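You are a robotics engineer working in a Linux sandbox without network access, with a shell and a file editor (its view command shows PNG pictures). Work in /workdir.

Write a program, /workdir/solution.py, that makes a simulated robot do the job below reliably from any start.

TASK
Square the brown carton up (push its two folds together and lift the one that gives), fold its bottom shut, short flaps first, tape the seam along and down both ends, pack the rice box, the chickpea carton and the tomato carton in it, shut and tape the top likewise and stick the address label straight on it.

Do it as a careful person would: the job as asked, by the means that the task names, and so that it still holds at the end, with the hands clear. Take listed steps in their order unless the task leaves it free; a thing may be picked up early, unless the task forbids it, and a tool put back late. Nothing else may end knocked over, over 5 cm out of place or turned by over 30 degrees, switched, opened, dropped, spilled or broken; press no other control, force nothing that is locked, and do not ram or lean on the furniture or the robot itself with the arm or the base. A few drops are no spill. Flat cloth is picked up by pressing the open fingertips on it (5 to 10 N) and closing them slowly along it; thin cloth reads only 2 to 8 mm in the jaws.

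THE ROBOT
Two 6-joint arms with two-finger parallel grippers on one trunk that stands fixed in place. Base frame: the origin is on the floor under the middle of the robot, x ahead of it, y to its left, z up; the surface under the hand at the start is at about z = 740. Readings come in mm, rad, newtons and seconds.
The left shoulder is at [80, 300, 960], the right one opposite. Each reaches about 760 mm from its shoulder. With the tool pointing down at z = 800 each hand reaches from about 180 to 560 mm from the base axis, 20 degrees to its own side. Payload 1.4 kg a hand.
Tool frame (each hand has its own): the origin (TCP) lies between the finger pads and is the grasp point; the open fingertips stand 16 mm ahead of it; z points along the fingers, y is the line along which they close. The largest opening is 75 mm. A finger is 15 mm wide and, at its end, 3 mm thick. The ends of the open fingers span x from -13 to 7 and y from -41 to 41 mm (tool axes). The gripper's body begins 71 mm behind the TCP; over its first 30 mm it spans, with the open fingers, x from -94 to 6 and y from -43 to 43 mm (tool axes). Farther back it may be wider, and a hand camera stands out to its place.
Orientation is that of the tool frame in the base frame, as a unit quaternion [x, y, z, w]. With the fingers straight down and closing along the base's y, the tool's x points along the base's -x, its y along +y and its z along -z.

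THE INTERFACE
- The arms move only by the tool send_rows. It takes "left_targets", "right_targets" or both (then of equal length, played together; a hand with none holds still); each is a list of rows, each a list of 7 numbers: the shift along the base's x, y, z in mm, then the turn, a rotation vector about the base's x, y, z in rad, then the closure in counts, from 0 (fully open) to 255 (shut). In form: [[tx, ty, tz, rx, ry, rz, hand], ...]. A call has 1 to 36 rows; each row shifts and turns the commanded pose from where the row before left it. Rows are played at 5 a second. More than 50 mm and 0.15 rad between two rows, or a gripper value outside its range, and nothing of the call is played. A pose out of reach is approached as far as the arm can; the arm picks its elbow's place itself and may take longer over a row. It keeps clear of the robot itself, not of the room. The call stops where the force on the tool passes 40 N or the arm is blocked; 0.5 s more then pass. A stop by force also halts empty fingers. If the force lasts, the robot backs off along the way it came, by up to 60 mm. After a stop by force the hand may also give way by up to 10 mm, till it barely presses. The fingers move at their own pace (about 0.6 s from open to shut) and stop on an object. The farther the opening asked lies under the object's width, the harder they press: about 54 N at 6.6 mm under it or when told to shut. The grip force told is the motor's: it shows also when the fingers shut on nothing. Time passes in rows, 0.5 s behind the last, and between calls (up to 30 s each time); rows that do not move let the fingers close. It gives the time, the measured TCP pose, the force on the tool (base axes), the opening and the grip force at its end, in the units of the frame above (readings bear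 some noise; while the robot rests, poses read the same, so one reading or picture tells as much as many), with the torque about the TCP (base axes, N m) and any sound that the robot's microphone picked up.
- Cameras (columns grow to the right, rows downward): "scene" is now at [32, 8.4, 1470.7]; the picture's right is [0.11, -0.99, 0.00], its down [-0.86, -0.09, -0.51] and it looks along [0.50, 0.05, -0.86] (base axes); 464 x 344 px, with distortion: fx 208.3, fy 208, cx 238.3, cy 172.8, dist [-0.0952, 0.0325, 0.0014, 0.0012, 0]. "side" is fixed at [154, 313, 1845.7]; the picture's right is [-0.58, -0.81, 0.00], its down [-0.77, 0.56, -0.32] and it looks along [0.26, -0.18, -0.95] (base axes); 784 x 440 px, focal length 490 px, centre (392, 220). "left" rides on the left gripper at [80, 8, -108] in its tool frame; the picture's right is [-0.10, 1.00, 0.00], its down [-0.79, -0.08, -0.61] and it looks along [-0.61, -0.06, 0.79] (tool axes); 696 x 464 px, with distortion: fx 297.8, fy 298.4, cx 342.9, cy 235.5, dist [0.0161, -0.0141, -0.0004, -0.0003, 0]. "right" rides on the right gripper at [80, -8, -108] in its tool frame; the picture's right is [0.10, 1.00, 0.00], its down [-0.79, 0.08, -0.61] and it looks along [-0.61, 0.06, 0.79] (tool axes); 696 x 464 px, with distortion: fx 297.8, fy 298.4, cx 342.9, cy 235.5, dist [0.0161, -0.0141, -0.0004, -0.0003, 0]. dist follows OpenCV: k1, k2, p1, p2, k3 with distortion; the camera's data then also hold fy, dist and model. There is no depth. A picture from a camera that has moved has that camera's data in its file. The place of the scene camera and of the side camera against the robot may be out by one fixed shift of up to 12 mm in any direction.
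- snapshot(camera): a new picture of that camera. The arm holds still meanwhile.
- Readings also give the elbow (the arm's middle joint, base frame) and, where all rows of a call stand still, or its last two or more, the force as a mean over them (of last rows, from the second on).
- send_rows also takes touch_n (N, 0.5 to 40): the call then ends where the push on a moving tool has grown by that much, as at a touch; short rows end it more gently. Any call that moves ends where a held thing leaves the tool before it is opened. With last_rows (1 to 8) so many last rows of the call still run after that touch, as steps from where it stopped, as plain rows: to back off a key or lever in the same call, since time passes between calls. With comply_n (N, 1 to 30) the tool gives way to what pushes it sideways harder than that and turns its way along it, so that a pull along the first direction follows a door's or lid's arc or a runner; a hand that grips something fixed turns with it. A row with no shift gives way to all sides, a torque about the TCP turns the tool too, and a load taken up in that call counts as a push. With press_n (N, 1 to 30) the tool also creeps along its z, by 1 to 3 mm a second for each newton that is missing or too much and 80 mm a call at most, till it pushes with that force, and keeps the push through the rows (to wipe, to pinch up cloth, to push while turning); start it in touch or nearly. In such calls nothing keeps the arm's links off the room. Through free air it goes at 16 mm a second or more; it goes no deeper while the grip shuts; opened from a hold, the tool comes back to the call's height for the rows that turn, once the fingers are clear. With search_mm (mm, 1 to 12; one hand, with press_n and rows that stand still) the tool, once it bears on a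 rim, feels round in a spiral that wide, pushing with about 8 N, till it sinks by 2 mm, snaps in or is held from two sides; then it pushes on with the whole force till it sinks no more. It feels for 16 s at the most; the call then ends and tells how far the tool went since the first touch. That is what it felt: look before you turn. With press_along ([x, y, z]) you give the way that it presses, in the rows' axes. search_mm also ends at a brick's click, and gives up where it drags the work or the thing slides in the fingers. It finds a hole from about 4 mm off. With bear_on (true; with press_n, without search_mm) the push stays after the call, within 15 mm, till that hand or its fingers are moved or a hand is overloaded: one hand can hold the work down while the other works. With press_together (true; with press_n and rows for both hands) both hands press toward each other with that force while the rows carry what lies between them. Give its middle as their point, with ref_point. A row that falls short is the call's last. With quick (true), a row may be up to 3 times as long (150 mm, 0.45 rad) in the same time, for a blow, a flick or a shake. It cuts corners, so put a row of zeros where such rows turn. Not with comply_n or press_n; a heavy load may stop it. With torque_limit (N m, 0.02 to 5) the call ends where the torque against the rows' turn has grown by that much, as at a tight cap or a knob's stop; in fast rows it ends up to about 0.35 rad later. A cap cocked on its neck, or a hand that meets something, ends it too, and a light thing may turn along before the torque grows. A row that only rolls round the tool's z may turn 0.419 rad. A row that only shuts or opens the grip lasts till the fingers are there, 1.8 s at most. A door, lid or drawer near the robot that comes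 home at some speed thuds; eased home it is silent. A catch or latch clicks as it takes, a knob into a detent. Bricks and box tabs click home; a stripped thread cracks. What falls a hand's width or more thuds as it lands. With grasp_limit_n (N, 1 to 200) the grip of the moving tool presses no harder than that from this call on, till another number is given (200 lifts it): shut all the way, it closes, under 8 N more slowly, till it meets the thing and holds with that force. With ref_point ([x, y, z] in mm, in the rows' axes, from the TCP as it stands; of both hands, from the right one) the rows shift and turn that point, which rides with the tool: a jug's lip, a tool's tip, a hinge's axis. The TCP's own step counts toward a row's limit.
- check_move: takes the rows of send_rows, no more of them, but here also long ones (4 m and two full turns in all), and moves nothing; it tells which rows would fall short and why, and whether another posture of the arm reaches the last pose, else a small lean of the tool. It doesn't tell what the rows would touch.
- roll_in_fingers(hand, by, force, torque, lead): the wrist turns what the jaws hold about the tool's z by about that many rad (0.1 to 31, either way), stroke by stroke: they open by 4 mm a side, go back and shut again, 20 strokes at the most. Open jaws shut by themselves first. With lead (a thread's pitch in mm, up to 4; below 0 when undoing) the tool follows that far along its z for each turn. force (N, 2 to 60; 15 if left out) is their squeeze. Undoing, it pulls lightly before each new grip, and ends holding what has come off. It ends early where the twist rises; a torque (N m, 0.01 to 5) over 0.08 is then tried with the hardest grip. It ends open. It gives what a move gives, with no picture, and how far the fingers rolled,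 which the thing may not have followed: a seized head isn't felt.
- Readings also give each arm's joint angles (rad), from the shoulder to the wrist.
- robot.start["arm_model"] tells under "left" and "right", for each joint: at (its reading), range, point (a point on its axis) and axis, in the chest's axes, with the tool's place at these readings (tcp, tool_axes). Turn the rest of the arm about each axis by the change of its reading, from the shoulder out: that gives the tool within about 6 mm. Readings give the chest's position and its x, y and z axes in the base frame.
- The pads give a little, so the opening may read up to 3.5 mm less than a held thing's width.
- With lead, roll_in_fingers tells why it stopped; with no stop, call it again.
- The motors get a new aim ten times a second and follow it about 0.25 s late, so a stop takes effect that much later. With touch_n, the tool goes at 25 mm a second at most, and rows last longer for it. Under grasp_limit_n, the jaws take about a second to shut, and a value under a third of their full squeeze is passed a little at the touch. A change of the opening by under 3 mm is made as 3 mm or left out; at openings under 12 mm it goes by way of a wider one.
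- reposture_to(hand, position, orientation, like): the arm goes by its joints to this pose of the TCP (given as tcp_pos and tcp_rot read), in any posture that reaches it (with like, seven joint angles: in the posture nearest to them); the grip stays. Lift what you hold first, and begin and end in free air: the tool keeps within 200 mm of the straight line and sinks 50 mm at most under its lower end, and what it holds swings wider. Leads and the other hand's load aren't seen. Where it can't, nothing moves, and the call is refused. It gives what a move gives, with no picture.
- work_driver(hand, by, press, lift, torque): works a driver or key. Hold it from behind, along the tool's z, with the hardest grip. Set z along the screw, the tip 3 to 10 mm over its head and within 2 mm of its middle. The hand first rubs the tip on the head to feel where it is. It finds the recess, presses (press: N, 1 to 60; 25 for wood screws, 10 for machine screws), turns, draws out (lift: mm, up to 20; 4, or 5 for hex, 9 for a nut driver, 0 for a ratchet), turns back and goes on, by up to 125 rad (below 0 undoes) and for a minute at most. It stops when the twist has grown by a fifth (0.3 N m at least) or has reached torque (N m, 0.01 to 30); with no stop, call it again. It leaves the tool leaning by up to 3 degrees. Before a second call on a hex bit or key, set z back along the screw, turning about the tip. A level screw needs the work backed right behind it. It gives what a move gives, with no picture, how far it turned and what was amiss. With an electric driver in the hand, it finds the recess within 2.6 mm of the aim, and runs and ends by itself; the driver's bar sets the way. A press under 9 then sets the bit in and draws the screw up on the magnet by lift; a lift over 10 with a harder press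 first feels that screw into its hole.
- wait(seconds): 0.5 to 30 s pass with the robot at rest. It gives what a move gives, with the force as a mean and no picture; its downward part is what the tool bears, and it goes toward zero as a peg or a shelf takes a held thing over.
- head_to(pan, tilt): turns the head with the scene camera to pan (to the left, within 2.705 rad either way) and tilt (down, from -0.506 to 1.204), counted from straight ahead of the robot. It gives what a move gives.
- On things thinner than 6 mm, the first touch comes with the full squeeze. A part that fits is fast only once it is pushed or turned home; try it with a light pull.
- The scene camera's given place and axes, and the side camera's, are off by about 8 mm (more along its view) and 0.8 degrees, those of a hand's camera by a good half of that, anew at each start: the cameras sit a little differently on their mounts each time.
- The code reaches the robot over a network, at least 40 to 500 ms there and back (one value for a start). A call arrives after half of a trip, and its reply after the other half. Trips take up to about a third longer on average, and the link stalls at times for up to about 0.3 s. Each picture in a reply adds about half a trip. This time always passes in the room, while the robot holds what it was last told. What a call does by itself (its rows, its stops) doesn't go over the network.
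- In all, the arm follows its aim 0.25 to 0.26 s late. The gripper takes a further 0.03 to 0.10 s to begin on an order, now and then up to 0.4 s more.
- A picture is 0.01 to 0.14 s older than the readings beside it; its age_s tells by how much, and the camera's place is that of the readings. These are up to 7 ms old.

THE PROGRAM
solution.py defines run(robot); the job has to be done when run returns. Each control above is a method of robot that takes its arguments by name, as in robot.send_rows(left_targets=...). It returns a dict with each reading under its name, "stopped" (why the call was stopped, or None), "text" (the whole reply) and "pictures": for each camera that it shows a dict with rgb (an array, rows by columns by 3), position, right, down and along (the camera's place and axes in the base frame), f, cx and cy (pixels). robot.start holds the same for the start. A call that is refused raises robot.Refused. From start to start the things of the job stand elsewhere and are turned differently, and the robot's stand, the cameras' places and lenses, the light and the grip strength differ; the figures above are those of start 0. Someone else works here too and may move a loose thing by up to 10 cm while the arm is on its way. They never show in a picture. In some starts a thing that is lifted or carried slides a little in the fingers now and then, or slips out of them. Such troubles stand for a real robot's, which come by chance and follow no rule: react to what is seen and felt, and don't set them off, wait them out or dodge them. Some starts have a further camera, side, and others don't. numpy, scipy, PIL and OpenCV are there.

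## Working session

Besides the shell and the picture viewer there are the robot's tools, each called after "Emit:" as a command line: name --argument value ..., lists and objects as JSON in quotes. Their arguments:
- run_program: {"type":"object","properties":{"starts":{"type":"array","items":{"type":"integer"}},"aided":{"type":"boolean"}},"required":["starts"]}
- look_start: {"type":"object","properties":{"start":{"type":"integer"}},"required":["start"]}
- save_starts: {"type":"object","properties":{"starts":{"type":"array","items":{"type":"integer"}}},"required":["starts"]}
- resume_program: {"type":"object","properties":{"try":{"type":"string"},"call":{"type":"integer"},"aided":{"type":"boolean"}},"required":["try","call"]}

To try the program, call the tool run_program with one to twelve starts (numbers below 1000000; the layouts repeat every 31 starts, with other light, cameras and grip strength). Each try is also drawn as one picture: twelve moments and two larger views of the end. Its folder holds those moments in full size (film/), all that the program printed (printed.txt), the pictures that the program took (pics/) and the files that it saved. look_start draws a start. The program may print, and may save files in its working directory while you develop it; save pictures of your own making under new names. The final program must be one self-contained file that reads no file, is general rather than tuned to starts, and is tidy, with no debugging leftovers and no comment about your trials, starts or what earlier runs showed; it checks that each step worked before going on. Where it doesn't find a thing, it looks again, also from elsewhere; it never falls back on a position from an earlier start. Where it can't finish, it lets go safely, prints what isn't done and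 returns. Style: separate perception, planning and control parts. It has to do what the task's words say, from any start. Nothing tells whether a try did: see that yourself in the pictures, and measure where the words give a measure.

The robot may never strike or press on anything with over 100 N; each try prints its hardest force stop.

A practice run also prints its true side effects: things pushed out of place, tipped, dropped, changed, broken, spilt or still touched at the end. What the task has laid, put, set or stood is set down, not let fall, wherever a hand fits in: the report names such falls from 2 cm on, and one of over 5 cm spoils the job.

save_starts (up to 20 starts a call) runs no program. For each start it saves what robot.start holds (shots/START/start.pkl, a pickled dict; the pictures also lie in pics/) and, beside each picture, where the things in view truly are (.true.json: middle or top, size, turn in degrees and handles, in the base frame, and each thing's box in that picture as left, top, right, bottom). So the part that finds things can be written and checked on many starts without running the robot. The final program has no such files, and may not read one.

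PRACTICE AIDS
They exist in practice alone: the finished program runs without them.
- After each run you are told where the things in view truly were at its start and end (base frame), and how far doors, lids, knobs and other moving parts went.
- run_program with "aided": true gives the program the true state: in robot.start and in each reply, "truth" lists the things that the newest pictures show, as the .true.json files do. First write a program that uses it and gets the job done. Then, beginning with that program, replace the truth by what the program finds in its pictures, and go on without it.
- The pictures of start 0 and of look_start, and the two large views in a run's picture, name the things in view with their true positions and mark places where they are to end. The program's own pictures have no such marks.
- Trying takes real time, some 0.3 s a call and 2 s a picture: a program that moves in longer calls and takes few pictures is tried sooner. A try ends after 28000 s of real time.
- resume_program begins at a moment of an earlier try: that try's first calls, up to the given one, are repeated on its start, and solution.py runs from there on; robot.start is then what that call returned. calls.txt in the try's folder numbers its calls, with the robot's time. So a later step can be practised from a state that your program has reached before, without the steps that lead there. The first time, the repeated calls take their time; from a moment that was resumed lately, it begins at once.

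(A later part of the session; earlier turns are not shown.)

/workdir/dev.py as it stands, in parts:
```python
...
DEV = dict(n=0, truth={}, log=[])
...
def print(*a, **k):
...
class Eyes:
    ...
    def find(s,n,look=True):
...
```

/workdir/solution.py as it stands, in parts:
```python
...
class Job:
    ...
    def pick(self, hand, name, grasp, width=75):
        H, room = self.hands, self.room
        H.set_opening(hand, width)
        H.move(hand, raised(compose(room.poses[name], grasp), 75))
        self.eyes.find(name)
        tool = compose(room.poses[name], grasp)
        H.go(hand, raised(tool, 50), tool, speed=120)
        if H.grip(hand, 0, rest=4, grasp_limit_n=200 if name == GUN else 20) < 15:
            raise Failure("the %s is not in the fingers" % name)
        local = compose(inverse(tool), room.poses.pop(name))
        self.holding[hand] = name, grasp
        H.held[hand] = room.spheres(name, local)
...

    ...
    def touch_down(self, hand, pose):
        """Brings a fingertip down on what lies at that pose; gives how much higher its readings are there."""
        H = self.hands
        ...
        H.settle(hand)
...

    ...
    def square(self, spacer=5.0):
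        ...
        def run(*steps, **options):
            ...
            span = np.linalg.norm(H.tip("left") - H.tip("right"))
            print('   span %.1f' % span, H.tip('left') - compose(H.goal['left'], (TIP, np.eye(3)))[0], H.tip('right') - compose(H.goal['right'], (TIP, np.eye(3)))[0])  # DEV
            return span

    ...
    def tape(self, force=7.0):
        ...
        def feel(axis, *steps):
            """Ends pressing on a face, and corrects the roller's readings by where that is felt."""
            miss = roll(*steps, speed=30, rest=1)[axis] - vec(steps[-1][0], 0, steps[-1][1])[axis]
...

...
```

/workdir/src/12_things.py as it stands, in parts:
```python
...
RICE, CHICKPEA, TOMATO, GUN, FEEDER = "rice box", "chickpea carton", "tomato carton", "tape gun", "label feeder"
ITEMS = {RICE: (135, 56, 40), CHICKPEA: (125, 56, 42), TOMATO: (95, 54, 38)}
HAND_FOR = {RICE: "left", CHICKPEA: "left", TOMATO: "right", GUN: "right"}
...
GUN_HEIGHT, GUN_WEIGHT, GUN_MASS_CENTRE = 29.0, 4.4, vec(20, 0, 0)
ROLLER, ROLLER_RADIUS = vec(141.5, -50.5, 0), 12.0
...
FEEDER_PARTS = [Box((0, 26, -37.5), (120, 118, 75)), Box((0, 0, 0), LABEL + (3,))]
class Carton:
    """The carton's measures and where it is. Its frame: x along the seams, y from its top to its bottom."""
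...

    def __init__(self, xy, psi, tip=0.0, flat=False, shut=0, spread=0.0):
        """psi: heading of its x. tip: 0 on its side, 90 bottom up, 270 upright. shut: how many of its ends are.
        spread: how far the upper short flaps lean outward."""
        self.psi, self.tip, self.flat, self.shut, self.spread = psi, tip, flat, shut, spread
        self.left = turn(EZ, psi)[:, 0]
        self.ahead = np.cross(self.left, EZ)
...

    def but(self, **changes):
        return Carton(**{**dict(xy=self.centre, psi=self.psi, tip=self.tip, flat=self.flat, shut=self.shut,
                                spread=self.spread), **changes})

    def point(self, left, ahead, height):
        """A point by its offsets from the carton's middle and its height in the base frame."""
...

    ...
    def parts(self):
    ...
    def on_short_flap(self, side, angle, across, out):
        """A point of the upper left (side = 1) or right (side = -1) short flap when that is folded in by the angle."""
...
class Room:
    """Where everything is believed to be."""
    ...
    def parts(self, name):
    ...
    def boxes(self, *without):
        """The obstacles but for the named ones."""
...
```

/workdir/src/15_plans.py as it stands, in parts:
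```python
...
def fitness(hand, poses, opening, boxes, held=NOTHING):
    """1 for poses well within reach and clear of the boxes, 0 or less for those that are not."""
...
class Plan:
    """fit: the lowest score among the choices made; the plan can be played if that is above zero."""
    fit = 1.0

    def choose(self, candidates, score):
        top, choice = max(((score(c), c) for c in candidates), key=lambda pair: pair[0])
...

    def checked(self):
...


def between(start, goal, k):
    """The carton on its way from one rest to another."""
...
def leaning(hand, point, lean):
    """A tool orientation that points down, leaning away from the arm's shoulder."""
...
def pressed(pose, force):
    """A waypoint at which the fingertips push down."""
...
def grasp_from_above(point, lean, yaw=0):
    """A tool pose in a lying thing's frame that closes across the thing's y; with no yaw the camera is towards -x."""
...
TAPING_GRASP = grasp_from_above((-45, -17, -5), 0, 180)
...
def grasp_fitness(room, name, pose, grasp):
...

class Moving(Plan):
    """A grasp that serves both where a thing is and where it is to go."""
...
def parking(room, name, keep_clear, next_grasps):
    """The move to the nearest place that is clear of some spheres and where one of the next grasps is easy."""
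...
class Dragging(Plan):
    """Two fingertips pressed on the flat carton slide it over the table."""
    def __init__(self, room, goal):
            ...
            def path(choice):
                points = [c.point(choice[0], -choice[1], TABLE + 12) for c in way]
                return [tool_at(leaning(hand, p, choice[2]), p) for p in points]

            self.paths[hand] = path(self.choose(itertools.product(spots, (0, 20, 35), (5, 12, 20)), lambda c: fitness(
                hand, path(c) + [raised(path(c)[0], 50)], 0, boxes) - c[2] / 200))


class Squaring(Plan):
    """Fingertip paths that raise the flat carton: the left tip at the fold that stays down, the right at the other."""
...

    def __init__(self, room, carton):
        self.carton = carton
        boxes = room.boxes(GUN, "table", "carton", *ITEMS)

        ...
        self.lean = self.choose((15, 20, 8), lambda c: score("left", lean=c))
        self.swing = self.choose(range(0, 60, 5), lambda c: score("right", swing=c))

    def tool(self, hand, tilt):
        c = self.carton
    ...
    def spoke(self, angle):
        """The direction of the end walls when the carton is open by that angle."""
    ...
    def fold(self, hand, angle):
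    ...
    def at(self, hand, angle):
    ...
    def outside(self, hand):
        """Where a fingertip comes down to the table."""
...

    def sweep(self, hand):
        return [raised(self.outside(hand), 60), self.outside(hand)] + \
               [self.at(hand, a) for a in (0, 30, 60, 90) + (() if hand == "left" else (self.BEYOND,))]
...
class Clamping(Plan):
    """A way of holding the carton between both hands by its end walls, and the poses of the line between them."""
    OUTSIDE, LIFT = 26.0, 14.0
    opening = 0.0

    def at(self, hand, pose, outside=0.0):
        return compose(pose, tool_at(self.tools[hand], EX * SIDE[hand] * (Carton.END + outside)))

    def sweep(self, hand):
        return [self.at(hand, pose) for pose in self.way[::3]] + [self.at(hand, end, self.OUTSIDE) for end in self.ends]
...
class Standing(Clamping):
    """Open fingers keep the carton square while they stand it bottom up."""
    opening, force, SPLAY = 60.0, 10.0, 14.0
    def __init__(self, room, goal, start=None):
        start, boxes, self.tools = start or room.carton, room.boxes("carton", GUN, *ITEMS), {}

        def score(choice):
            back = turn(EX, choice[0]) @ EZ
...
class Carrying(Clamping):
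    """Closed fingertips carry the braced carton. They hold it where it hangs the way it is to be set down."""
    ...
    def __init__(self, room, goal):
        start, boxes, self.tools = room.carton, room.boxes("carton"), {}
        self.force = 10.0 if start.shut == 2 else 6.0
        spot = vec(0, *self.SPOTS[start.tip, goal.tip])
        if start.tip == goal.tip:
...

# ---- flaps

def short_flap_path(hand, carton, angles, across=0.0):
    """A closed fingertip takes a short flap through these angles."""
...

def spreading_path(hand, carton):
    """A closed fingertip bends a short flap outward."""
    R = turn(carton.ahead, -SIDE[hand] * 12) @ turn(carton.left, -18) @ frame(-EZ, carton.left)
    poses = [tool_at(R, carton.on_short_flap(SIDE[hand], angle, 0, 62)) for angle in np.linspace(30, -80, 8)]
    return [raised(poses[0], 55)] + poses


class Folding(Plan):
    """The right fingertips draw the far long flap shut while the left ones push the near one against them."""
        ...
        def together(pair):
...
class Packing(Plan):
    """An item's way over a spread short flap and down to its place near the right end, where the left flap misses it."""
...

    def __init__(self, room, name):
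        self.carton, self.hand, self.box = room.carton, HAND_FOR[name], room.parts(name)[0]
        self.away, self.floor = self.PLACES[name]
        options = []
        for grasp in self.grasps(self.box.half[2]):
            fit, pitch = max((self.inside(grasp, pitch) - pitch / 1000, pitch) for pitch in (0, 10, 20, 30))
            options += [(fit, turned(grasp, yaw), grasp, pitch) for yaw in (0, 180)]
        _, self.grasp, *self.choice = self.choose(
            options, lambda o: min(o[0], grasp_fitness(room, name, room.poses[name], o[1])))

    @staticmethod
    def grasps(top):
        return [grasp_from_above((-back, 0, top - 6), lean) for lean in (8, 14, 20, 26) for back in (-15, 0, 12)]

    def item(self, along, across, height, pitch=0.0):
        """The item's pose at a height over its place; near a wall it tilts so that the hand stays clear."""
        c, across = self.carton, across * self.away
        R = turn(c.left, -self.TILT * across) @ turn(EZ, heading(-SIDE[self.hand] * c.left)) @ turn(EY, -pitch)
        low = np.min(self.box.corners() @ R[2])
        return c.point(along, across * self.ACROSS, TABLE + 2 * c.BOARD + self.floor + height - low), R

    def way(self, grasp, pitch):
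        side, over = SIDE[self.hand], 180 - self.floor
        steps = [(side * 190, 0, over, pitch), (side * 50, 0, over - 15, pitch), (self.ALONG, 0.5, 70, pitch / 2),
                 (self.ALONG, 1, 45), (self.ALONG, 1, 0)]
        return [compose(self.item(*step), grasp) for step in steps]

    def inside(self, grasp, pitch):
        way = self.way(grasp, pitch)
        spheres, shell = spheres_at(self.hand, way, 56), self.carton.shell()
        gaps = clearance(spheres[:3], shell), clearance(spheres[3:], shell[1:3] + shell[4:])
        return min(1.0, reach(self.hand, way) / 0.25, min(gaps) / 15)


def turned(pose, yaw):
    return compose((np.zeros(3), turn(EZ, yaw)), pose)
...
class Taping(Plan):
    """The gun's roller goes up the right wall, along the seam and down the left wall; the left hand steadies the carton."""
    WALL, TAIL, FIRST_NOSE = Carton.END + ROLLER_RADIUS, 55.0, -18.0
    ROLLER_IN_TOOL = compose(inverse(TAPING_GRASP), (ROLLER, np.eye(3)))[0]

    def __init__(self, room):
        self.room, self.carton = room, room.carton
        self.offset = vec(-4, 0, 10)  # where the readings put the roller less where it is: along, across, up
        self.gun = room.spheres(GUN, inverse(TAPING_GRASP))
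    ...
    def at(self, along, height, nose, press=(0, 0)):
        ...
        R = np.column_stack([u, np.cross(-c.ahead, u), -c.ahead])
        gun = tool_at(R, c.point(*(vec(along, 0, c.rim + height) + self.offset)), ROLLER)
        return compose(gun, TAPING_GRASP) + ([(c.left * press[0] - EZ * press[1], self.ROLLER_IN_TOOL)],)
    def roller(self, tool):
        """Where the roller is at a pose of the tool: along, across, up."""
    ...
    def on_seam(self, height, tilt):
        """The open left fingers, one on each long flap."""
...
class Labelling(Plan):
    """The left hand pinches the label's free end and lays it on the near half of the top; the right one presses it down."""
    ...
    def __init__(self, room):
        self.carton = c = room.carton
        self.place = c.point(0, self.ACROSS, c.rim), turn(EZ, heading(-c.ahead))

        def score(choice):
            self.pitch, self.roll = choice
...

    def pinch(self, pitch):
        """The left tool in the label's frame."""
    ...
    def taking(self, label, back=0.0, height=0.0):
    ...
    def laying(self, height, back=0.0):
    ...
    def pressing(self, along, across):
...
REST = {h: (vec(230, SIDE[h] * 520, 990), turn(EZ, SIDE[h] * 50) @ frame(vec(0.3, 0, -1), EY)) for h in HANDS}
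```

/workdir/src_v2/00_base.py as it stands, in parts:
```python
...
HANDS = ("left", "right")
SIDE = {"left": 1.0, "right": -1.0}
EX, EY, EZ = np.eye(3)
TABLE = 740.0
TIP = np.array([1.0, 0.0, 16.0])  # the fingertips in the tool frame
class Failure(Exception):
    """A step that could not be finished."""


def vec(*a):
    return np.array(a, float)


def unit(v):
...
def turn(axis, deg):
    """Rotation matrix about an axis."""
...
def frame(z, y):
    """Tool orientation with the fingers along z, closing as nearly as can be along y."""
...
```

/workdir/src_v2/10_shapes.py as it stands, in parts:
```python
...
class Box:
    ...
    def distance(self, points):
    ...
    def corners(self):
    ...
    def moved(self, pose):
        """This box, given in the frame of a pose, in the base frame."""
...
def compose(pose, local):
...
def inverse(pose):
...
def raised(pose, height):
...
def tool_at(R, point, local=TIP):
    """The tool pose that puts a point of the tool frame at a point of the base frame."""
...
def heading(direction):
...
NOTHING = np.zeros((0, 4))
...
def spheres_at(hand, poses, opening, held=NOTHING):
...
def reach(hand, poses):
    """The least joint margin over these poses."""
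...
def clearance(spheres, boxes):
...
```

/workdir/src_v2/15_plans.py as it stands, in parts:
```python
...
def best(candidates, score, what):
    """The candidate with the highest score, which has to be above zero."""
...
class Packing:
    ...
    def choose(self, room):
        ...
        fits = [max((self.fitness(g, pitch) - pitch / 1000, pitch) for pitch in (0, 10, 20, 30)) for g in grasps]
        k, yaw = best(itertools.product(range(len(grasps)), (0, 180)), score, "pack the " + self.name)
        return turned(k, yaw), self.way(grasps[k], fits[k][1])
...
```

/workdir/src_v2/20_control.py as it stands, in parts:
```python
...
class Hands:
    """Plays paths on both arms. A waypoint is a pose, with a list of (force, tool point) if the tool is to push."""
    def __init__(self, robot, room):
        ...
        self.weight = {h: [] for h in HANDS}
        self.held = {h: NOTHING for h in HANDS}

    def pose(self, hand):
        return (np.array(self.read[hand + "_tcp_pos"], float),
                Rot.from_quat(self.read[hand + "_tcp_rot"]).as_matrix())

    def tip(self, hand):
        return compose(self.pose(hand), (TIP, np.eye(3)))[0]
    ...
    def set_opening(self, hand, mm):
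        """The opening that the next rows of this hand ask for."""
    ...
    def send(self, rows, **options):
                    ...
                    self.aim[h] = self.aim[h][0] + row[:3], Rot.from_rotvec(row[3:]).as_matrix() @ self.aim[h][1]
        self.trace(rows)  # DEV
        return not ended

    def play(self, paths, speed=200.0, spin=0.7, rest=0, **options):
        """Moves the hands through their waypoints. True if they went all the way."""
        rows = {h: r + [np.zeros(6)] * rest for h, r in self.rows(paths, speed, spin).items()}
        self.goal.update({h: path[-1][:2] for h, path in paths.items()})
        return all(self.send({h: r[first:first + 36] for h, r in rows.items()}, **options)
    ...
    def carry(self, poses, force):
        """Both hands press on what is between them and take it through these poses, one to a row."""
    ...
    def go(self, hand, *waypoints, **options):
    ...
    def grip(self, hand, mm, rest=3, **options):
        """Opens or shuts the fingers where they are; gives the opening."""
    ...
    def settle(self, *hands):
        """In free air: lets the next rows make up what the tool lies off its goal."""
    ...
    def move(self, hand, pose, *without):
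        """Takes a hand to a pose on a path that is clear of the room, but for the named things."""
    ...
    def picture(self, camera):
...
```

```bash
cd /workdir && python3 - <<'E'
import re
p='src/15_plans.py'; s=open(p).read()

s=s.replace('''    """fit: the lowest score among the choices made; the plan can be played if that is above zero."""
    fit = 1.0
''','''    """fit: the lowest score among the choices made; the plan can be played if that is above zero.
    A plan for the carton has paths for both hands, which begin in free air with the fingers at its opening."""
    fit, opening = 1.0, 0.0
''')

s=s.replace('''def between(start, goal, k):''','''def fittest(plans, enough=0.7):
    """The first plan that fits well, or else the best."""
    tried = []
    for plan in plans:
        if plan.fit >= enough:
            return plan
        tried.append(plan)
    return max(tried, key=lambda plan: plan.fit)


def between(start, goal, k):''')

s=s.replace('''                points = [c.point(choice[0], -choice[1], TABLE + 12) for c in way]
                return [tool_at(leaning(hand, p, choice[2]), p) for p in points]

            self.paths[hand] = path(self.choose(itertools.product(spots, (0, 20, 35), (5, 12, 20)), lambda c: fitness(
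                hand, path(c) + [raised(path(c)[0], 50)], 0, boxes) - c[2] / 200))
''','''                points = [c.point(choice[0], -choice[1], TABLE + 12) for c in way]
                poses = [tool_at(leaning(hand, p, choice[2]), p) for p in points]
                return [raised(poses[0], 50)] + poses + [raised(poses[-1], 60)]

            self.paths[hand] = path(self.choose(itertools.product(spots, (0, 20, 35), (5, 12, 20)),
                                                lambda c: fitness(hand, path(c), 0, boxes) - c[2] / 200))
''')

s=s.replace('''        self.swing = self.choose(range(0, 60, 5), lambda c: score("right", swing=c))
''','''        self.swing = self.choose(range(0, 60, 5), lambda c: score("right", swing=c))
        self.paths = {hand: self.sweep(hand) for hand in HANDS}
''')

s=s.replace('''    OUTSIDE, LIFT = 26.0, 14.0
    opening = 0.0

''','''    OUTSIDE, LIFT = 26.0, 14.0

    @property
    def paths(self):
        return {hand: [self.at(hand, self.ends[0], gap) for gap in (self.OUTSIDE + 12, 8)] for hand in HANDS}

''')
s=s.replace('''        start, boxes, self.tools = start or room.carton, room.boxes("carton", GUN, *ITEMS), {}
''','''        start, boxes, self.tools = start or room.carton, room.boxes("carton", GUN, *ITEMS), {}
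        self.goal = goal
''')
s=s.replace('''        self.force = 10.0 if start.shut == 2 else 6.0
''','''        self.goal, self.force = goal, 10.0 if start.shut == 2 else 6.0
''')

s=s.replace('''# ---- flaps

def short_flap_path''','''class Workplace(Plan):
    """A place where the flat carton can be squared and stood up, and the spheres that have to be free for that."""
    PLACES = [(x, y) for y in (0, -20, -40, -60, 20) for x in (472, 455, 440)]

    def __init__(self, room, xy):
        self.flat = Carton(xy, 90, flat=True)
        square = self.flat.but(flat=False)
        plans = Squaring(room, self.flat), Standing(room, square.but(tip=90), square)
        lane = np.vstack([between(room.carton, self.flat, k).box.spheres() for k in (0, 0.5, 1)])
        feeder = [part.moved(room.poses[FEEDER]) for part in FEEDER_PARTS]
        self.fit = min(plans[0].fit, plans[1].fit, clearance(self.flat.box.spheres(), feeder) / 15,
                       (xy[0] - room.edge - 75) / 20)
        self.keep_clear = {hand: np.vstack([lane, spheres_at(hand, plans[0].sweep(hand) + plans[1].sweep(hand), 30).reshape(-1, 4)])
                           for hand in HANDS}


# ---- flaps

def short_flap_path''')

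s=s.replace('''def spreading_path(hand, carton):
    """A closed fingertip bends a short flap outward."""
    R = turn(carton.ahead, -SIDE[hand] * 12) @ turn(carton.left, -18) @ frame(-EZ, carton.left)
    poses = [tool_at(R, carton.on_short_flap(SIDE[hand], angle, 0, 62)) for angle in np.linspace(30, -80, 8)]
    return [raised(poses[0], 55)] + poses
''','''class Creasing(Plan):
    """Closed fingertips fold both short flaps in, from the first angle to the last."""

    def __init__(self, room, angles, right_across=0.0):
        self.paths = {"left": short_flap_path("left", room.carton, angles),
                      "right": short_flap_path("right", room.carton, angles, right_across)}
        self.fit = min(fitness(hand, self.paths[hand], 0, room.boxes("carton")) for hand in HANDS)


class Spreading(Plan):
    """Closed fingertips bend both short flaps outward."""

    def __init__(self, room):
        c, self.paths = room.carton, {}
        for hand in HANDS:
            R = turn(c.ahead, -SIDE[hand] * 12) @ turn(c.left, -18) @ frame(-EZ, c.left)
            poses = [tool_at(R, c.on_short_flap(SIDE[hand], angle, 0, 62)) for angle in np.linspace(30, -80, 8)]
            self.paths[hand] = [raised(poses[0], 55)] + poses
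        self.fit = min(fitness(hand, self.paths[hand], 0, room.boxes("carton")) for hand in HANDS)
''')

s=s.replace('''    WALL, TAIL, FIRST_NOSE = Carton.END + ROLLER_RADIUS, 55.0, -18.0
''','''    WALL, TAIL, FIRST_NOSE = Carton.END + ROLLER_RADIUS, 55.0, -18.0
    DRIFT = 0.18  # how far the wrist lets the roller stray ahead, in mm for each degree of the nose
    PLACES = [((470, -70), 103), ((470, -90), 103), ((480, -70), 100), ((460, -90), 105), ((460, -110), 108)]
''')
s=s.replace('''    def __init__(self, room):
        self.room, self.carton = room, room.carton
        self.offset''','''    def __init__(self, room, carton):
        self.room, self.carton = room, carton
        self.offset''')
s=s.replace('''c.point(*(vec(along, 0, c.rim + height) + self.offset)), ROLLER)''','''c.point(*(vec(along, -self.DRIFT * nose, c.rim + height) + self.offset)), ROLLER)''')
open(p,'w').write(s)

p='src/00_base.py'; s=open(p).read()
s=s.replace('''    """A step that could not be finished."""

''','''    """A step that could not be finished."""


class Dropped(Failure):
    """What a hand held has left it."""

''')
open(p,'w').write(s)

p='src/20_control.py'; s=open(p).read()
s=s.replace('''        self.held = {h: NOTHING for h in HANDS}

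''','''        self.held = {h: NOTHING for h in HANDS}

    def load(self, hand, spheres=NOTHING, weight=()):
        """Tells what a hand holds: its spheres and its (force, point) in the tool frame."""
        self.held[hand], self.weight[hand] = spheres, list(weight)

''',1)
s=s.replace('''        self.trace(rows)  # DEV
        return not ended
''','''        self.trace(rows)  # DEV
        for h in HANDS:
            if len(self.held[h]) and (self.opening(h) < 12 or "left the tool" in self.read["text"]):
                self.load(h)
                raise Dropped("the %s hand lost what it held" % h)
        return not ended
''')
open(p,'w').write(s)

p='src/12_things.py'; s=open(p).read()
s=s.replace('''    def point(self, left, ahead, height):''','''    def distance(self, other):
        """How far a corner lies at most from that of the carton in another place."""
        return np.linalg.norm(self.box.corners() - other.box.corners(), axis=1).max()

    def point(self, left, ahead, height):''')
open(p,'w').write(s)
E
cat > src/30_job.py <<'E'


# ---------------------------------------------------------------- control: the steps of the job

class Job:
    """Each step looks first at what is there, so that it can be tried again."""

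    def __init__(self, robot):
        self.room = Room()
        self.hands = Hands(robot, self.room)
        self.eyes = Eyes(self.hands, self.room)
        self.holding = {}  # hand: the thing's name, the grasp and where the thing was taken
        self.gun_home = self.workplace = None

    def steps(self):
        return [("find the things", self.survey),
                ("make room", self.make_room),
                ("square the carton", self.square),
                ("stand it bottom up", self.stand),
                ("fold the short bottom flaps", self.fold_short),
                ("fold the long bottom flaps", self.fold_long),
                ("tape the bottom", self.tape),
                ("lay the carton on its side", lambda: self.tumble(180, 160)),
                ("stand it upright", lambda: self.tumble(270, 100)),
                ("spread the short top flaps", self.spread),
                *[("pack the " + name, lambda name=name: self.pack(name)) for name in ITEMS],
                ("shut the top", self.shut_top),
                ("tape the top", self.tape),
                ("stick the label on", self.label),
                ("put the tape gun back", self.return_gun)]

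    def persist(self, step, tries=3):
        for left in reversed(range(tries)):
            try:
                return step()
            except (Failure, self.hands.robot.Refused) as failure:
                print('!!!', repr(failure))  # DEV
                if not left:
                    raise
                self.let_go()

    def let_go(self):
        """Puts back what the hands hold, takes them away, and finds what fell from them."""
        for hand in HANDS:
            if len(self.hands.held[hand]):
                self.put(hand, self.holding[hand][2])
        self.rest(*HANDS)
        while self.holding:
            name, _, self.room.poses[name] = self.holding.popitem()[1]
            self.eyes.find(name)

    def rest(self, *hands):
        for hand in hands:
            if np.linalg.norm(self.hands.pose(hand)[0] - REST[hand][0]) > 30:
                self.hands.settle(hand)
                self.hands.move(hand, REST[hand])

    def survey(self):
        self.rest(*HANDS)
        self.eyes.survey()
        self.gun_home = self.room.poses[GUN]

    # ---- things in one hand

    def pick(self, name, planner):
        """Takes a thing by the grasp of a plan, which is made anew if the thing is not where it was. Gives the plan."""
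        H, room, hand = self.hands, self.room, HAND_FOR[name]
        H.set_opening(hand, 60 if name == GUN else 75)
        for _ in range(3):
            plan = planner().checked()
            H.move(hand, raised(compose(room.poses[name], plan.grasp), 75))
            seen = self.eyes.close_up(hand, name)
            if seen is not None:
                break
            self.rest(hand)
            self.eyes.find(name)
        else:
            raise Failure("the %s is not under the hand" % name)
        H.go(hand, raised(compose(seen, plan.grasp), 45), speed=120, rest=1)
        H.settle(hand)
        tool = compose(self.eyes.close_up(hand, name) or seen, plan.grasp)
        reached = H.go(hand, raised(tool, 35), tool, speed=80, rest=1)
        if not reached or H.grip(hand, 0, rest=4, grasp_limit_n=200 if name == GUN else 20) < 15:
            H.grip(hand, 75)
            H.go(hand, raised(tool, 75))
            raise Failure("the %s is not in the fingers" % name)
        self.holding[hand] = name, plan.grasp, room.poses.pop(name)
        p, R = inverse(plan.grasp)
        H.load(hand, room.spheres(name, (p, R)), [(EZ * GUN_WEIGHT, p + R @ GUN_MASS_CENTRE) if name == GUN else (EZ * 2.5, p)])
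        H.go(hand, raised(tool, 70), speed=120)
        return plan

    def set_down(self, hand, tool, opening):
        """Lowers what the hand holds till it rests, and opens. Gives how far over that tool pose it came to rest."""
        H = self.hands
        H.go(hand, raised(tool, 12), speed=120, rest=1)
        H.settle(hand)
        H.go(hand, raised(tool, -16), touch_n=4)
        height = H.pose(hand)[0][2] - tool[0][2]
        H.load(hand)
        H.set_opening(hand, opening)
        H.go(hand, H.pose(hand), rest=3)
        del self.holding[hand]
        return height

    def put(self, hand, place):
        H, (name, grasp, _) = self.hands, self.holding[hand]
        tool = compose(place, grasp)
        H.move(hand, raised(tool, 65))
        self.set_down(hand, tool, 60 if name == GUN else 75)
        self.room.poses[name] = place
        H.go(hand, raised(tool, 75), speed=150)
        H.settle(hand)

    def relocate(self, name, planner):
        self.put(HAND_FOR[name], self.pick(name, planner).place)
        self.rest(HAND_FOR[name])
        self.eyes.find(name)

    def ready(self, name, next_grasps):
        """Moves a thing if it is in the way of the work or none of the grasps that are to follow is easy there."""
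        room, keep_clear = self.room, self.workplace.keep_clear[HAND_FOR[name]]
        self.eyes.find(name)
        pose = room.poses[name]
        if clearance(keep_clear, [part.moved(pose) for part in room.parts(name)]) < 12 or \
                max(grasp_fitness(room, name, pose, grasp) for grasp in next_grasps) < 0.2:
            self.relocate(name, lambda: parking(room, name, keep_clear, next_grasps))

    def make_room(self):
        room = self.room
        self.workplace = fittest(Workplace(room, xy) for xy in Workplace.PLACES).checked()
        print('   workplace', self.workplace.flat.centre)  # DEV
        for name in (CHICKPEA, RICE, TOMATO):
            self.ready(name, Packing.grasps(room.sizes[name][2] / 2))
        self.ready(GUN, [TAPING_GRASP])

    def return_gun(self):
        room = self.room
        for shift in range(0, 200, 20):
            place = room.carton.but(xy=room.carton.centre + EY * shift, psi=90 if shift else room.carton.psi)
            if clearance(room.spheres(GUN, self.gun_home), place.parts()) > 35:
                break
        self.bring(place)
        self.rest(*HANDS)
        self.eyes.find(GUN)
        self.relocate(GUN, lambda: Moving(room, GUN, self.gun_home))

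    # ---- the carton

    def approach(self, planner):
        """Takes the hands to where a plan for the carton begins; plans anew if the carton is not where it was."""
        H = self.hands
        for _ in range(4):
            plan, before = planner().checked(), self.room.carton
            for hand in HANDS:
                H.set_opening(hand, plan.opening)
                H.move(hand, plan.paths[hand][0])
            if self.eyes.find_carton().distance(before) < 10:
                return plan
        raise Failure("the carton does not stay in its place")

    def touch_down(self, hand, pose):
        """Brings a fingertip down on what lies at that pose; gives how much higher its readings are there."""
        H = self.hands
        H.go(hand, raised(pose, 20), speed=120, rest=1)
        H.settle(hand)
        H.go(hand, raised(pose, -22), touch_n=4)
        return H.pose(hand)[0][2] - pose[0][2]

    def drag(self, goal):
        H = self.hands
        paths = self.approach(lambda: Dragging(self.room, goal)).paths
        level = {h: self.touch_down(h, paths[h][1]) for h in HANDS}
        print('   level', level)  # DEV
        H.play({h: [pressed(raised(pose, level[h]), 6) for pose in paths[h][1:-1]] for h in HANDS}, speed=60, rest=1)
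        H.play({h: paths[h][-1:] for h in HANDS}, speed=120)
        H.settle(*HANDS)
        self.eyes.find_carton(goal)

    def square(self):
        H, room = self.hands, self.room
        for _ in range(3):
            if self.eyes.find_carton().distance(self.workplace.flat) > 25:
                self.drag(self.workplace.flat)
            else:
                break
        plan = self.approach(lambda: Squaring(room, room.carton))
        left = plan.carton.left
        H.set_opening("right", 5)
        self.touch_down("left", plan.outside("left"))
        level = self.touch_down("right", plan.outside("right"))
        H.go("right", raised(plan.outside("right"), level + 2.5))
        H.shift("right", left * (2 * plan.OUTSIDE + 30), touch_n=4)
        drift = {h: H.tip(h) - plan.fold(h, 0) for h in HANDS}
        print('   drift', drift, level, 'span', np.linalg.norm(H.tip('left') - H.tip('right')))  # DEV

        def squeeze(*steps, **options):
            H.play({h: [plan.squeezing(h, drift[h], *step) for step in steps] for h in HANDS}, **options)
            print('   span %.1f' % np.linalg.norm(H.tip("left") - H.tip("right")))  # DEV

        for step in ((3, 6), (8, 10), (13, 14), (18, 19)):
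            squeeze(step, speed=40, rest=1)
        squeeze((20, 6), (30, 5), (45, 5), speed=70)
        squeeze((60, 4), (75, 4), (90, 4), speed=70)
        H.go("right", plan.bending(drift["right"], 90, 7), speed=30)
        p, R = H.pose("left")
        H.go("left", (p + EZ * 8, R), (p + left * 40 + EZ * 60, R), speed=120)
        room.carton = plan.carton.but(xy=plan.carton.centre + drift["left"], flat=False)
        self.rest("left")
        H.go("right", *[plan.bending(drift["right"], *step) for step in ((100, 7), (110, 6), (120, 5), (plan.BEYOND, 4))],
             speed=60, rest=2)
        H.go("right", *[plan.bending(drift["right"], *step) for step in ((120, 4), (110, 4), (100, 3), (97, 0, 15))], speed=60)
        H.shift("right", EZ * 30 - left * 60, speed=100)
        H.settle("right")
        self.eyes.find_carton()

    def transfer(self, planner):
        """Clamps the carton between the hands and takes it to the plan's goal."""
        H, plan = self.hands, self.approach(planner)
        start, end = plan.ends
        H.play(plan.paths, speed=60)
        H.carry([start] * 8 + [raised(start, 7)] + plan.way + [raised(end, k) for k in (4, 0, -2, -4)], plan.force)
        H.play({h: [plan.at(h, raised(end, -4), 6), plan.at(h, end, plan.OUTSIDE + 12)] for h in HANDS}, speed=40)
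        H.settle(*HANDS)
        self.eyes.find_carton(plan.goal)

    def bring(self, goal, within=22.0):
        for _ in range(2):
            if self.room.carton.distance(goal) > within:
                self.transfer(lambda: Carrying(self.room, goal))

    def in_workplace(self, x=None, **changes):
        """The carton as it would stand square to the robot in its workplace."""
        centre = self.workplace.flat.centre
        return self.room.carton.but(xy=(x or centre[0], centre[1]), psi=90, **changes)

    def stand(self):
        self.transfer(lambda: Standing(self.room, self.in_workplace(tip=90)))

    def tumble(self, tip, from_edge):
        """Turns the carton by a quarter; from_edge: how far it has to come down from the table's front."""
        room = self.room
        if tip == 180:
            self.bring(self.in_workplace(max(455, room.edge + 95)), 30)
        goal = self.in_workplace(max({180: 500, 270: 450}[tip], room.edge + from_edge), tip=tip)
        self.transfer(lambda: Carrying(room, goal))

    # ---- flaps

    def fold_short(self):
        H = self.hands
        paths = self.approach(lambda: Creasing(self.room, np.linspace(-22, 174, 12))).paths
        H.play(paths, speed=80, rest=2)
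        H.play({h: paths[h][-2:3:-2] + [raised(paths[h][2], 50)] for h in HANDS}, speed=120)
        H.settle(*HANDS)
        self.eyes.find_carton()

    def fold_long(self):
        H = self.hands
        paths = self.approach(lambda: Folding(self.room, -65)).paths
        H.play({h: paths[h][:-1] for h in HANDS}, speed=70, rest=2)
        H.play({h: paths[h][-1:] for h in HANDS}, speed=120)
        H.settle(*HANDS)
        self.eyes.find_carton(self.room.carton.but(folded=True))

    def spread(self):
        H, room = self.hands, self.room
        self.bring(self.in_workplace(max(450, room.edge + 85)))
        paths = self.approach(lambda: Spreading(room)).paths
        H.play(paths, speed=90, rest=1)
        H.play({h: [raised(paths[h][-2], 20), raised(paths[h][-3], 70)] for h in HANDS}, speed=120)
        H.settle(*HANDS)
        room.carton = room.carton.but(spread=40.0)
        self.rest(*HANDS)

    def shut_top(self):
        """The items leave room to crease the left short flap only; the right one is held till a long flap covers it."""
        H, room = self.hands, self.room
        paths = self.approach(lambda: Creasing(room, np.linspace(-65, 85, 9), 28)).paths
        c = room.carton
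        hold, deep = short_flap_path("right", c, [97], 28)[0], short_flap_path("left", c, np.linspace(100, 172, 6))
        folding = Folding(room, -25, hold).checked().paths
        H.play(paths, speed=90)
        H.go("right", hold, pressed(hold, 8), speed=50)
        H.go("left", *deep, speed=70, rest=2)
        H.go("left", *deep[::-1], raised(short_flap_path("left", c, [60])[0], 70), speed=120)
        H.settle("left")
        room.carton = c.but(spread=0.0)
        H.move("left", folding["left"][0])
        H.go("left", *folding["left"][1:6], folding["left"][4], speed=70)
        H.go("right", hold, (hold[0] - hold[1][:, 2] * 140, hold[1]), speed=140)
        H.settle("right")
        H.move("right", folding["right"][0])
        H.go("right", *folding["right"][1:5], speed=70)
        H.play({h: folding[h][5:-1] for h in HANDS}, speed=70, rest=2)
        H.play({h: folding[h][-1:] for h in HANDS}, speed=120)
        H.settle(*HANDS)
        self.eyes.find_carton(room.carton.but(folded=True))

    # ---- packing

    def pack(self, name):
        H, room, hand = self.hands, self.room, HAND_FOR[name]
        self.ready(name, Packing.grasps(room.sizes[name][2] / 2))
        choice = self.pick(name, lambda: Packing(room, name)).choice
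        self.eyes.find_carton()
        way = Packing.way(room, name, *choice)
        H.move(hand, way[0])
        H.go(hand, *way[1:-1], speed=110)
        height = self.set_down(hand, way[-1], H.opening(hand) + 8)
        print('   rests', height)  # DEV
        H.go(hand, *way[-2:0:-1], speed=120)
        H.settle(hand)
        self.eyes.see_packed(hand, name)
        if name != RICE:
            self.rest(hand)

    # ---- tape and label

    def tape(self):
        H, room = self.hands, self.room
        self.bring(fittest((Taping(room, room.carton.but(xy=xy, psi=psi)) for xy, psi in Taping.PLACES), 0.5).carton)
        self.rest(*HANDS)
        self.ready(GUN, [TAPING_GRASP])
        self.pick(GUN, lambda: Taking(room, GUN, TAPING_GRASP))
        strip = Strip(H, self.eyes, Taping(room, self.eyes.find_carton()).checked())
        strip.begin()
        strip.first_half()
        strip.second_half()
        strip.cut()
        room.carton = room.carton.but(shut=room.carton.shut + 1, folded=False)
        self.put("right", self.holding["right"][2])
        self.rest("right")
        self.eyes.find_carton()
        self.eyes.find(GUN)

    def take_label(self, plan):
        H = self.hands
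        H.set_opening("left", 26)
        H.move("left", plan.taking(self.room.poses[FEEDER], 60, 30))
        label = self.eyes.close_up("left", FEEDER)
        if label is None:
            raise Failure("the label is not before the hand")
        H.go("left", plan.taking(label, 35), speed=80, rest=1)
        H.settle("left")
        label = self.eyes.close_up("left", FEEDER) or label
        for back in (0, 5, 9):
            H.go("left", plan.taking(label, back), speed=50, rest=1)
            if H.grip("left", 0, grasp_limit_n=20) < 2:
                break
            H.grip("left", 26)
        H.go("left", plan.taking(label, back, 25), speed=30)
        H.go("left", plan.taking(label, back, 90), speed=60)
        H.picture("left")  # DEV
        H.picture("scene")  # DEV

    def label(self):
        H, room = self.hands, self.room
        self.eyes.find(FEEDER)
        plan = Labelling(room).checked()
        self.take_label(plan)
        H.move("left", plan.laying(100))
        H.go("left", plan.laying(70, -13), speed=60, rest=1)
        H.settle("left")
        plan.aim_at(self.eyes.close_up("left", "carton") or room.carton)
        H.go("left", *[plan.laying(z, -13 * min(z / 48, 1) ** 2) for z in (60, 45, 30, 15, 6)], speed=40)
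        H.picture("scene")  # DEV
        H.set_opening("right", 0)
        H.move("right", raised(plan.pressing(-35, 0), 40))
        level = self.touch_down("right", plan.pressing(-35, 0))
        H.go("right", pressed(raised(plan.pressing(-35, 0), level), 5), speed=40)
        H.grip("left", 14)
        H.go("left", plan.laying(8, 30), speed=20)
        H.go("left", plan.laying(40, 80), speed=80)
        self.rest("left")
        H.picture("scene")  # DEV
        for spot in ((-42, 22), (-42, -22), (0, -22), (0, 22), (42, 22), (42, -22)):
            H.shift("right", EZ * 22, speed=100)
            H.go("right", raised(plan.pressing(*spot), level + 12), speed=100)
            H.go("right", raised(plan.pressing(*spot), level - 12), touch_n=4)
            H.goal["right"] = H.pose("right")
        H.shift("right", EZ * 50, speed=100)
        self.rest("right")
        self.eyes.find_carton()


class Strip:
    """Lays one strip of tape with the gun that the right hand holds."""
    FORCE = 7.0

    def __init__(self, hands, eyes, plan):
        self.hands, self.eyes, self.plan = hands, eyes, plan

    def roll(self, *steps, **options):
        self.hands.go("right", *[self.plan.at(*step) for step in steps], **options)
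        roller(self, self.plan)  # DEV

    def feel(self, axis, *steps):
        """Ends pressing on a face, and corrects the roller's readings by where that is felt."""
        self.roll(*steps, speed=30, rest=1)
        along, height = steps[-1][:2]
        if 'dry' in os.getcwd(): return  # DEV
        self.plan.offset[axis] += (self.plan.roller(self.hands.pose("right")) - vec(along, 0, height))[axis]

    def begin(self):
        """Finds the roller's height on the table, holds the long flaps down and sets the roller in line with the seam."""
        H, plan = self.hands, self.plan
        along, height, nose = plan.beside
        H.move("right", plan.at(along, height + 60, nose)[:2])
        self.roll((along, height + 18, nose), speed=80, rest=1)
        H.settle("right")
        self.roll((along, height - 20, nose), touch_n=4)
        if 'dry' not in os.getcwd():  # DEV
         plan.offset[2] += plan.roller(H.pose("right"))[2] - height
        H.picture("scene")  # DEV
        self.roll((along, height + 30, nose), (-plan.WALL - 45, 10, nose), speed=100)
        H.set_opening("left", 75)
        H.move("left", plan.on_seam(80, 56), "carton")
        H.go("left", plan.on_seam(48, 47), *[pressed(plan.on_seam(z, tilt), force) for z, tilt, force in
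                                             ((25, 42, 4), (2, 40, 10), (0, 40, 13))], speed=50, rest=1)
        self.roll((-plan.WALL - 12, ROLLER_RADIUS + 12, nose), speed=80, rest=1)
        self.eyes.find_roller(plan, "left")

    def first_half(self):
        H, plan, force, r = self.hands, self.plan, self.FORCE, ROLLER_RADIUS
        wall, tail, nose, corner = -plan.WALL, -plan.TAIL, plan.FIRST_NOSE, -Carton.END + 9
        self.roll((wall - 22, 0, nose), (wall - 22, tail, nose), speed=80, rest=1)
        self.feel(0, (wall, tail, nose, (force, 0)))
        self.roll((wall, tail, nose, (force, 0)), (wall, -12, nose, (force, 0)), speed=22)
        self.feel(2, (wall, -6, nose, (4, 0)), (wall, -2, nose, (1, 0)), (wall, r + 3, nose), (corner, r + 3, nose),
                  (corner, r, nose, (0, force)))
        H.picture("left")  # DEV
        self.roll((corner, r, nose, (0, force)), (plan.stops[0][0], r, plan.stops[0][1], (0, force)), speed=40)
        H.picture("left")  # DEV
        H.go("left", plan.on_seam(5, 40), plan.on_seam(60, 50), speed=100)
        H.picture("left")  # DEV
        H.settle("left")
        H.move("left", REST["left"], "carton")

    def second_half(self):
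        H, plan, force, r = self.hands, self.plan, self.FORCE, ROLLER_RADIUS
        end, wall, level = Carton.END, plan.WALL, plan.level
        for along, nose in plan.stops[1:-1]:
            self.roll((along, r, nose, (0, force - 1)), speed=60)
            self.eyes.find_roller(plan, "scene")
        self.feel(2, (plan.stops[-1][0], r, level, (0, force - 1)))
        H.picture("scene")  # DEV
        H.set_opening("left", 0)
        H.move("left", raised(plan.hold, 35), "carton")
        H.go("left", plan.hold, pressed(plan.hold, 15), speed=50, rest=1)
        self.roll((end - 6, r, level, (0, force - 1)), speed=30)
        self.feel(0, (end - 4, r, level, (0, 1)), (wall + 4, r + 2, level), (wall + 8, -10, level - 4),
                  (wall, -10, level - 4, (-force, 0)))
        self.roll((wall, -10, level - 4, (-force, 0)), (wall, -plan.TAIL, level - 16, (-force, 0)), speed=22)
        self.roll((wall + 10, -plan.TAIL, level - 16), speed=40)
        H.go("left", plan.hold, raised(plan.hold, 35), speed=100)
        H.settle("left")
        H.move("left", REST["left"], "carton")

    def cut(self):
        """Drawn away from the wall, the tape parts at the blade."""
        wall, tail = self.plan.WALL, self.plan.TAIL
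        self.roll((wall + 20, -tail, 50), (wall + 60, 20 - tail, 35), (wall + 60, 70, 20), speed=120)
        self.hands.settle("right")
E
python3 - <<'E'
p='/workdir/src/15_plans.py'; s=open(p).read()
s=s.replace('''    def sweep(self, hand):
        return [raised(self.outside(hand), 60), self.outside(hand)] + \\''','''    def squeezing(self, hand, drift, angle, force):
        """A waypoint at which the fingertips push the folds together. drift: where the fold was felt, less where it was seen."""
        line = unit(self.fold("left", angle) - self.fold("right", angle))
        p, R = self.at(hand, angle)
        if hand == "left":
            return p + drift, R, [(-line * vec(1, 1, 0) * force - EZ * 1.5, TIP)]
        return p + drift - EZ * min(angle, 6), R, [(line * force, TIP)]

    def bending(self, drift, angle, force, back=0.0):
        """A waypoint at which the right fingertips alone bend the walls past square, so that they stay square."""
        p, R = self.at("right", angle)
        return p + drift + self.spoke(angle) * back, R, [(-(self.spoke(angle) + EZ) / 2 * force, TIP)]

    def sweep(self, hand):
        return [raised(self.outside(hand), 60), self.outside(hand)] + \\''')
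s=s.replace('''class Moving(Plan):''','''class Taking(Plan):
    def __init__(self, room, name, grasp):
        self.grasp, self.fit = grasp, grasp_fitness(room, name, room.poses[name], grasp)


class Moving(Plan):''')
i=s.index('    def __init__(self, room, name):\n        self.carton, self.hand, self.box'); j=s.index('def turned(')
s=s[:i]+'''    def __init__(self, room, name):
        options = []
        for grasp in self.grasps(room.sizes[name][2] / 2):
            fit, pitch = max((self.inside(room, name, grasp, pitch) - pitch / 1000, pitch) for pitch in (0, 10, 20, 30))
            options += [(fit, turned(grasp, yaw), grasp, pitch) for yaw in (0, 180)]
        _, self.grasp, *self.choice = self.choose(
            options, lambda o: min(o[0], grasp_fitness(room, name, room.poses[name], o[1])))

    @staticmethod
    def grasps(top):
        return [grasp_from_above((-back, 0, top - 6), lean) for lean in (8, 14, 20, 26) for back in (-15, 0, 12)]

    @classmethod
    def way(cls, room, name, grasp, pitch):
        """The tool's poses; near a wall the item tilts so that the hand stays clear."""
        c, side, (away, floor) = room.carton, SIDE[HAND_FOR[name]], cls.PLACES[name]
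        poses, over = [], 180 - floor
        for along, across, height, nose in ((side * 190, 0, over, pitch), (side * 50, 0, over - 15, pitch),
                                            (cls.ALONG, 0.5, 70, pitch / 2), (cls.ALONG, 1, 45, 0), (cls.ALONG, 1, 0, 0)):
            R = turn(c.left, -cls.TILT * across * away) @ turn(EZ, heading(-side * c.left)) @ turn(EY, -nose)
            low = np.min(room.parts(name)[0].corners() @ R[2])
            poses.append(compose((c.point(along, across * away * cls.ACROSS, TABLE + 2 * c.BOARD + floor + height - low), R), grasp))
        return poses

    def inside(self, room, name, grasp, pitch):
        hand, way = HAND_FOR[name], self.way(room, name, grasp, pitch)
        spheres, shell = spheres_at(hand, way, 56), room.carton.shell()
        gaps = clearance(spheres[:3], shell), clearance(spheres[3:], shell[1:3] + shell[4:])
        return min(1.0, reach(hand, way) / 0.25, min(gaps) / 15)


'''+s[j:]
s=s.replace('''        self.carton = c = room.carton
        self.place = c.point(0, self.ACROSS, c.rim), turn(EZ, heading(-c.ahead))

        def score''','''        self.carton = room.carton
        self.aim_at(room.carton)

        def score''')
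s=s.replace('''    def pinch(self, pitch):''','''    def aim_at(self, carton):
        self.place = carton.point(0, self.ACROSS, carton.rim), turn(EZ, heading(-carton.ahead))

    def pinch(self, pitch):''')
open(p,'w').write(s)
p='/workdir/src/30_job.py'; s=open(p).read()
s=s.replace("self.ready(name, Packing.grasps(room.sizes[name][2] / 2))","self.ready(name, Packing.either_way(room, name))")
open(p,'w').write(s)
p='/workdir/src/15_plans.py'; s=open(p).read()
s=s.replace('''    @classmethod
    def way(cls''','''    @classmethod
    def either_way(cls, room, name):
        return [turned(grasp, yaw) for grasp in cls.grasps(room.sizes[name][2] / 2)[1::3] for yaw in (0, 180)]

    @classmethod
    def way(cls''')
open(p,'w').write(s)
p='/workdir/src/12_things.py'; s=open(p).read()
s=s.replace('''flat=False, shut=0, spread=0.0):
        """psi: heading of its x. tip: 0 on its side, 90 bottom up, 270 upright. shut: how many of its ends are.
        spread: how far the upper short flaps lean outward."""
        self.psi, self.tip, self.flat, self.shut, self.spread = psi, tip, flat, shut, spread
''','''flat=False, shut=0, spread=0.0, folded=False):
        """psi: heading of its x. tip: 0 on its side, 90 bottom up, 270 upright. shut: how many of its ends are taped.
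        spread: how far the upper short flaps lean outward. folded: the upper flaps are folded in but not yet taped."""
        self.psi, self.tip, self.flat, self.shut, self.spread, self.folded = psi, tip, flat, shut, spread, folded
''')
s=s.replace("spread=self.spread), **changes})","spread=self.spread, folded=self.folded), **changes})")
open(p,'w').write(s)
p='/workdir/src/15_plans.py'; s=open(p).read()
s=s.replace("10.0 if start.shut == 2 else 6.0","10.0 if start.tip == 270 and (start.folded or start.shut == 2) else 6.0")
open(p,'w').write(s)
E
cat > src/40_run.py <<'E'


def run(robot):
    job = Job(robot)
    steps = job.steps()
    for k, (_, step) in enumerate(steps):
        try:
            job.persist(step)
        except (Failure, robot.Refused) as failure:
            print("Not done: %s (%s)." % ("; ".join(name for name, _ in steps[k:]), failure))
            break
    try:
        job.let_go()
    except (Failure, robot.Refused) as failure:
        print("The hands may not be clear (%s)." % failure)
E
```

```text
(no output)
```

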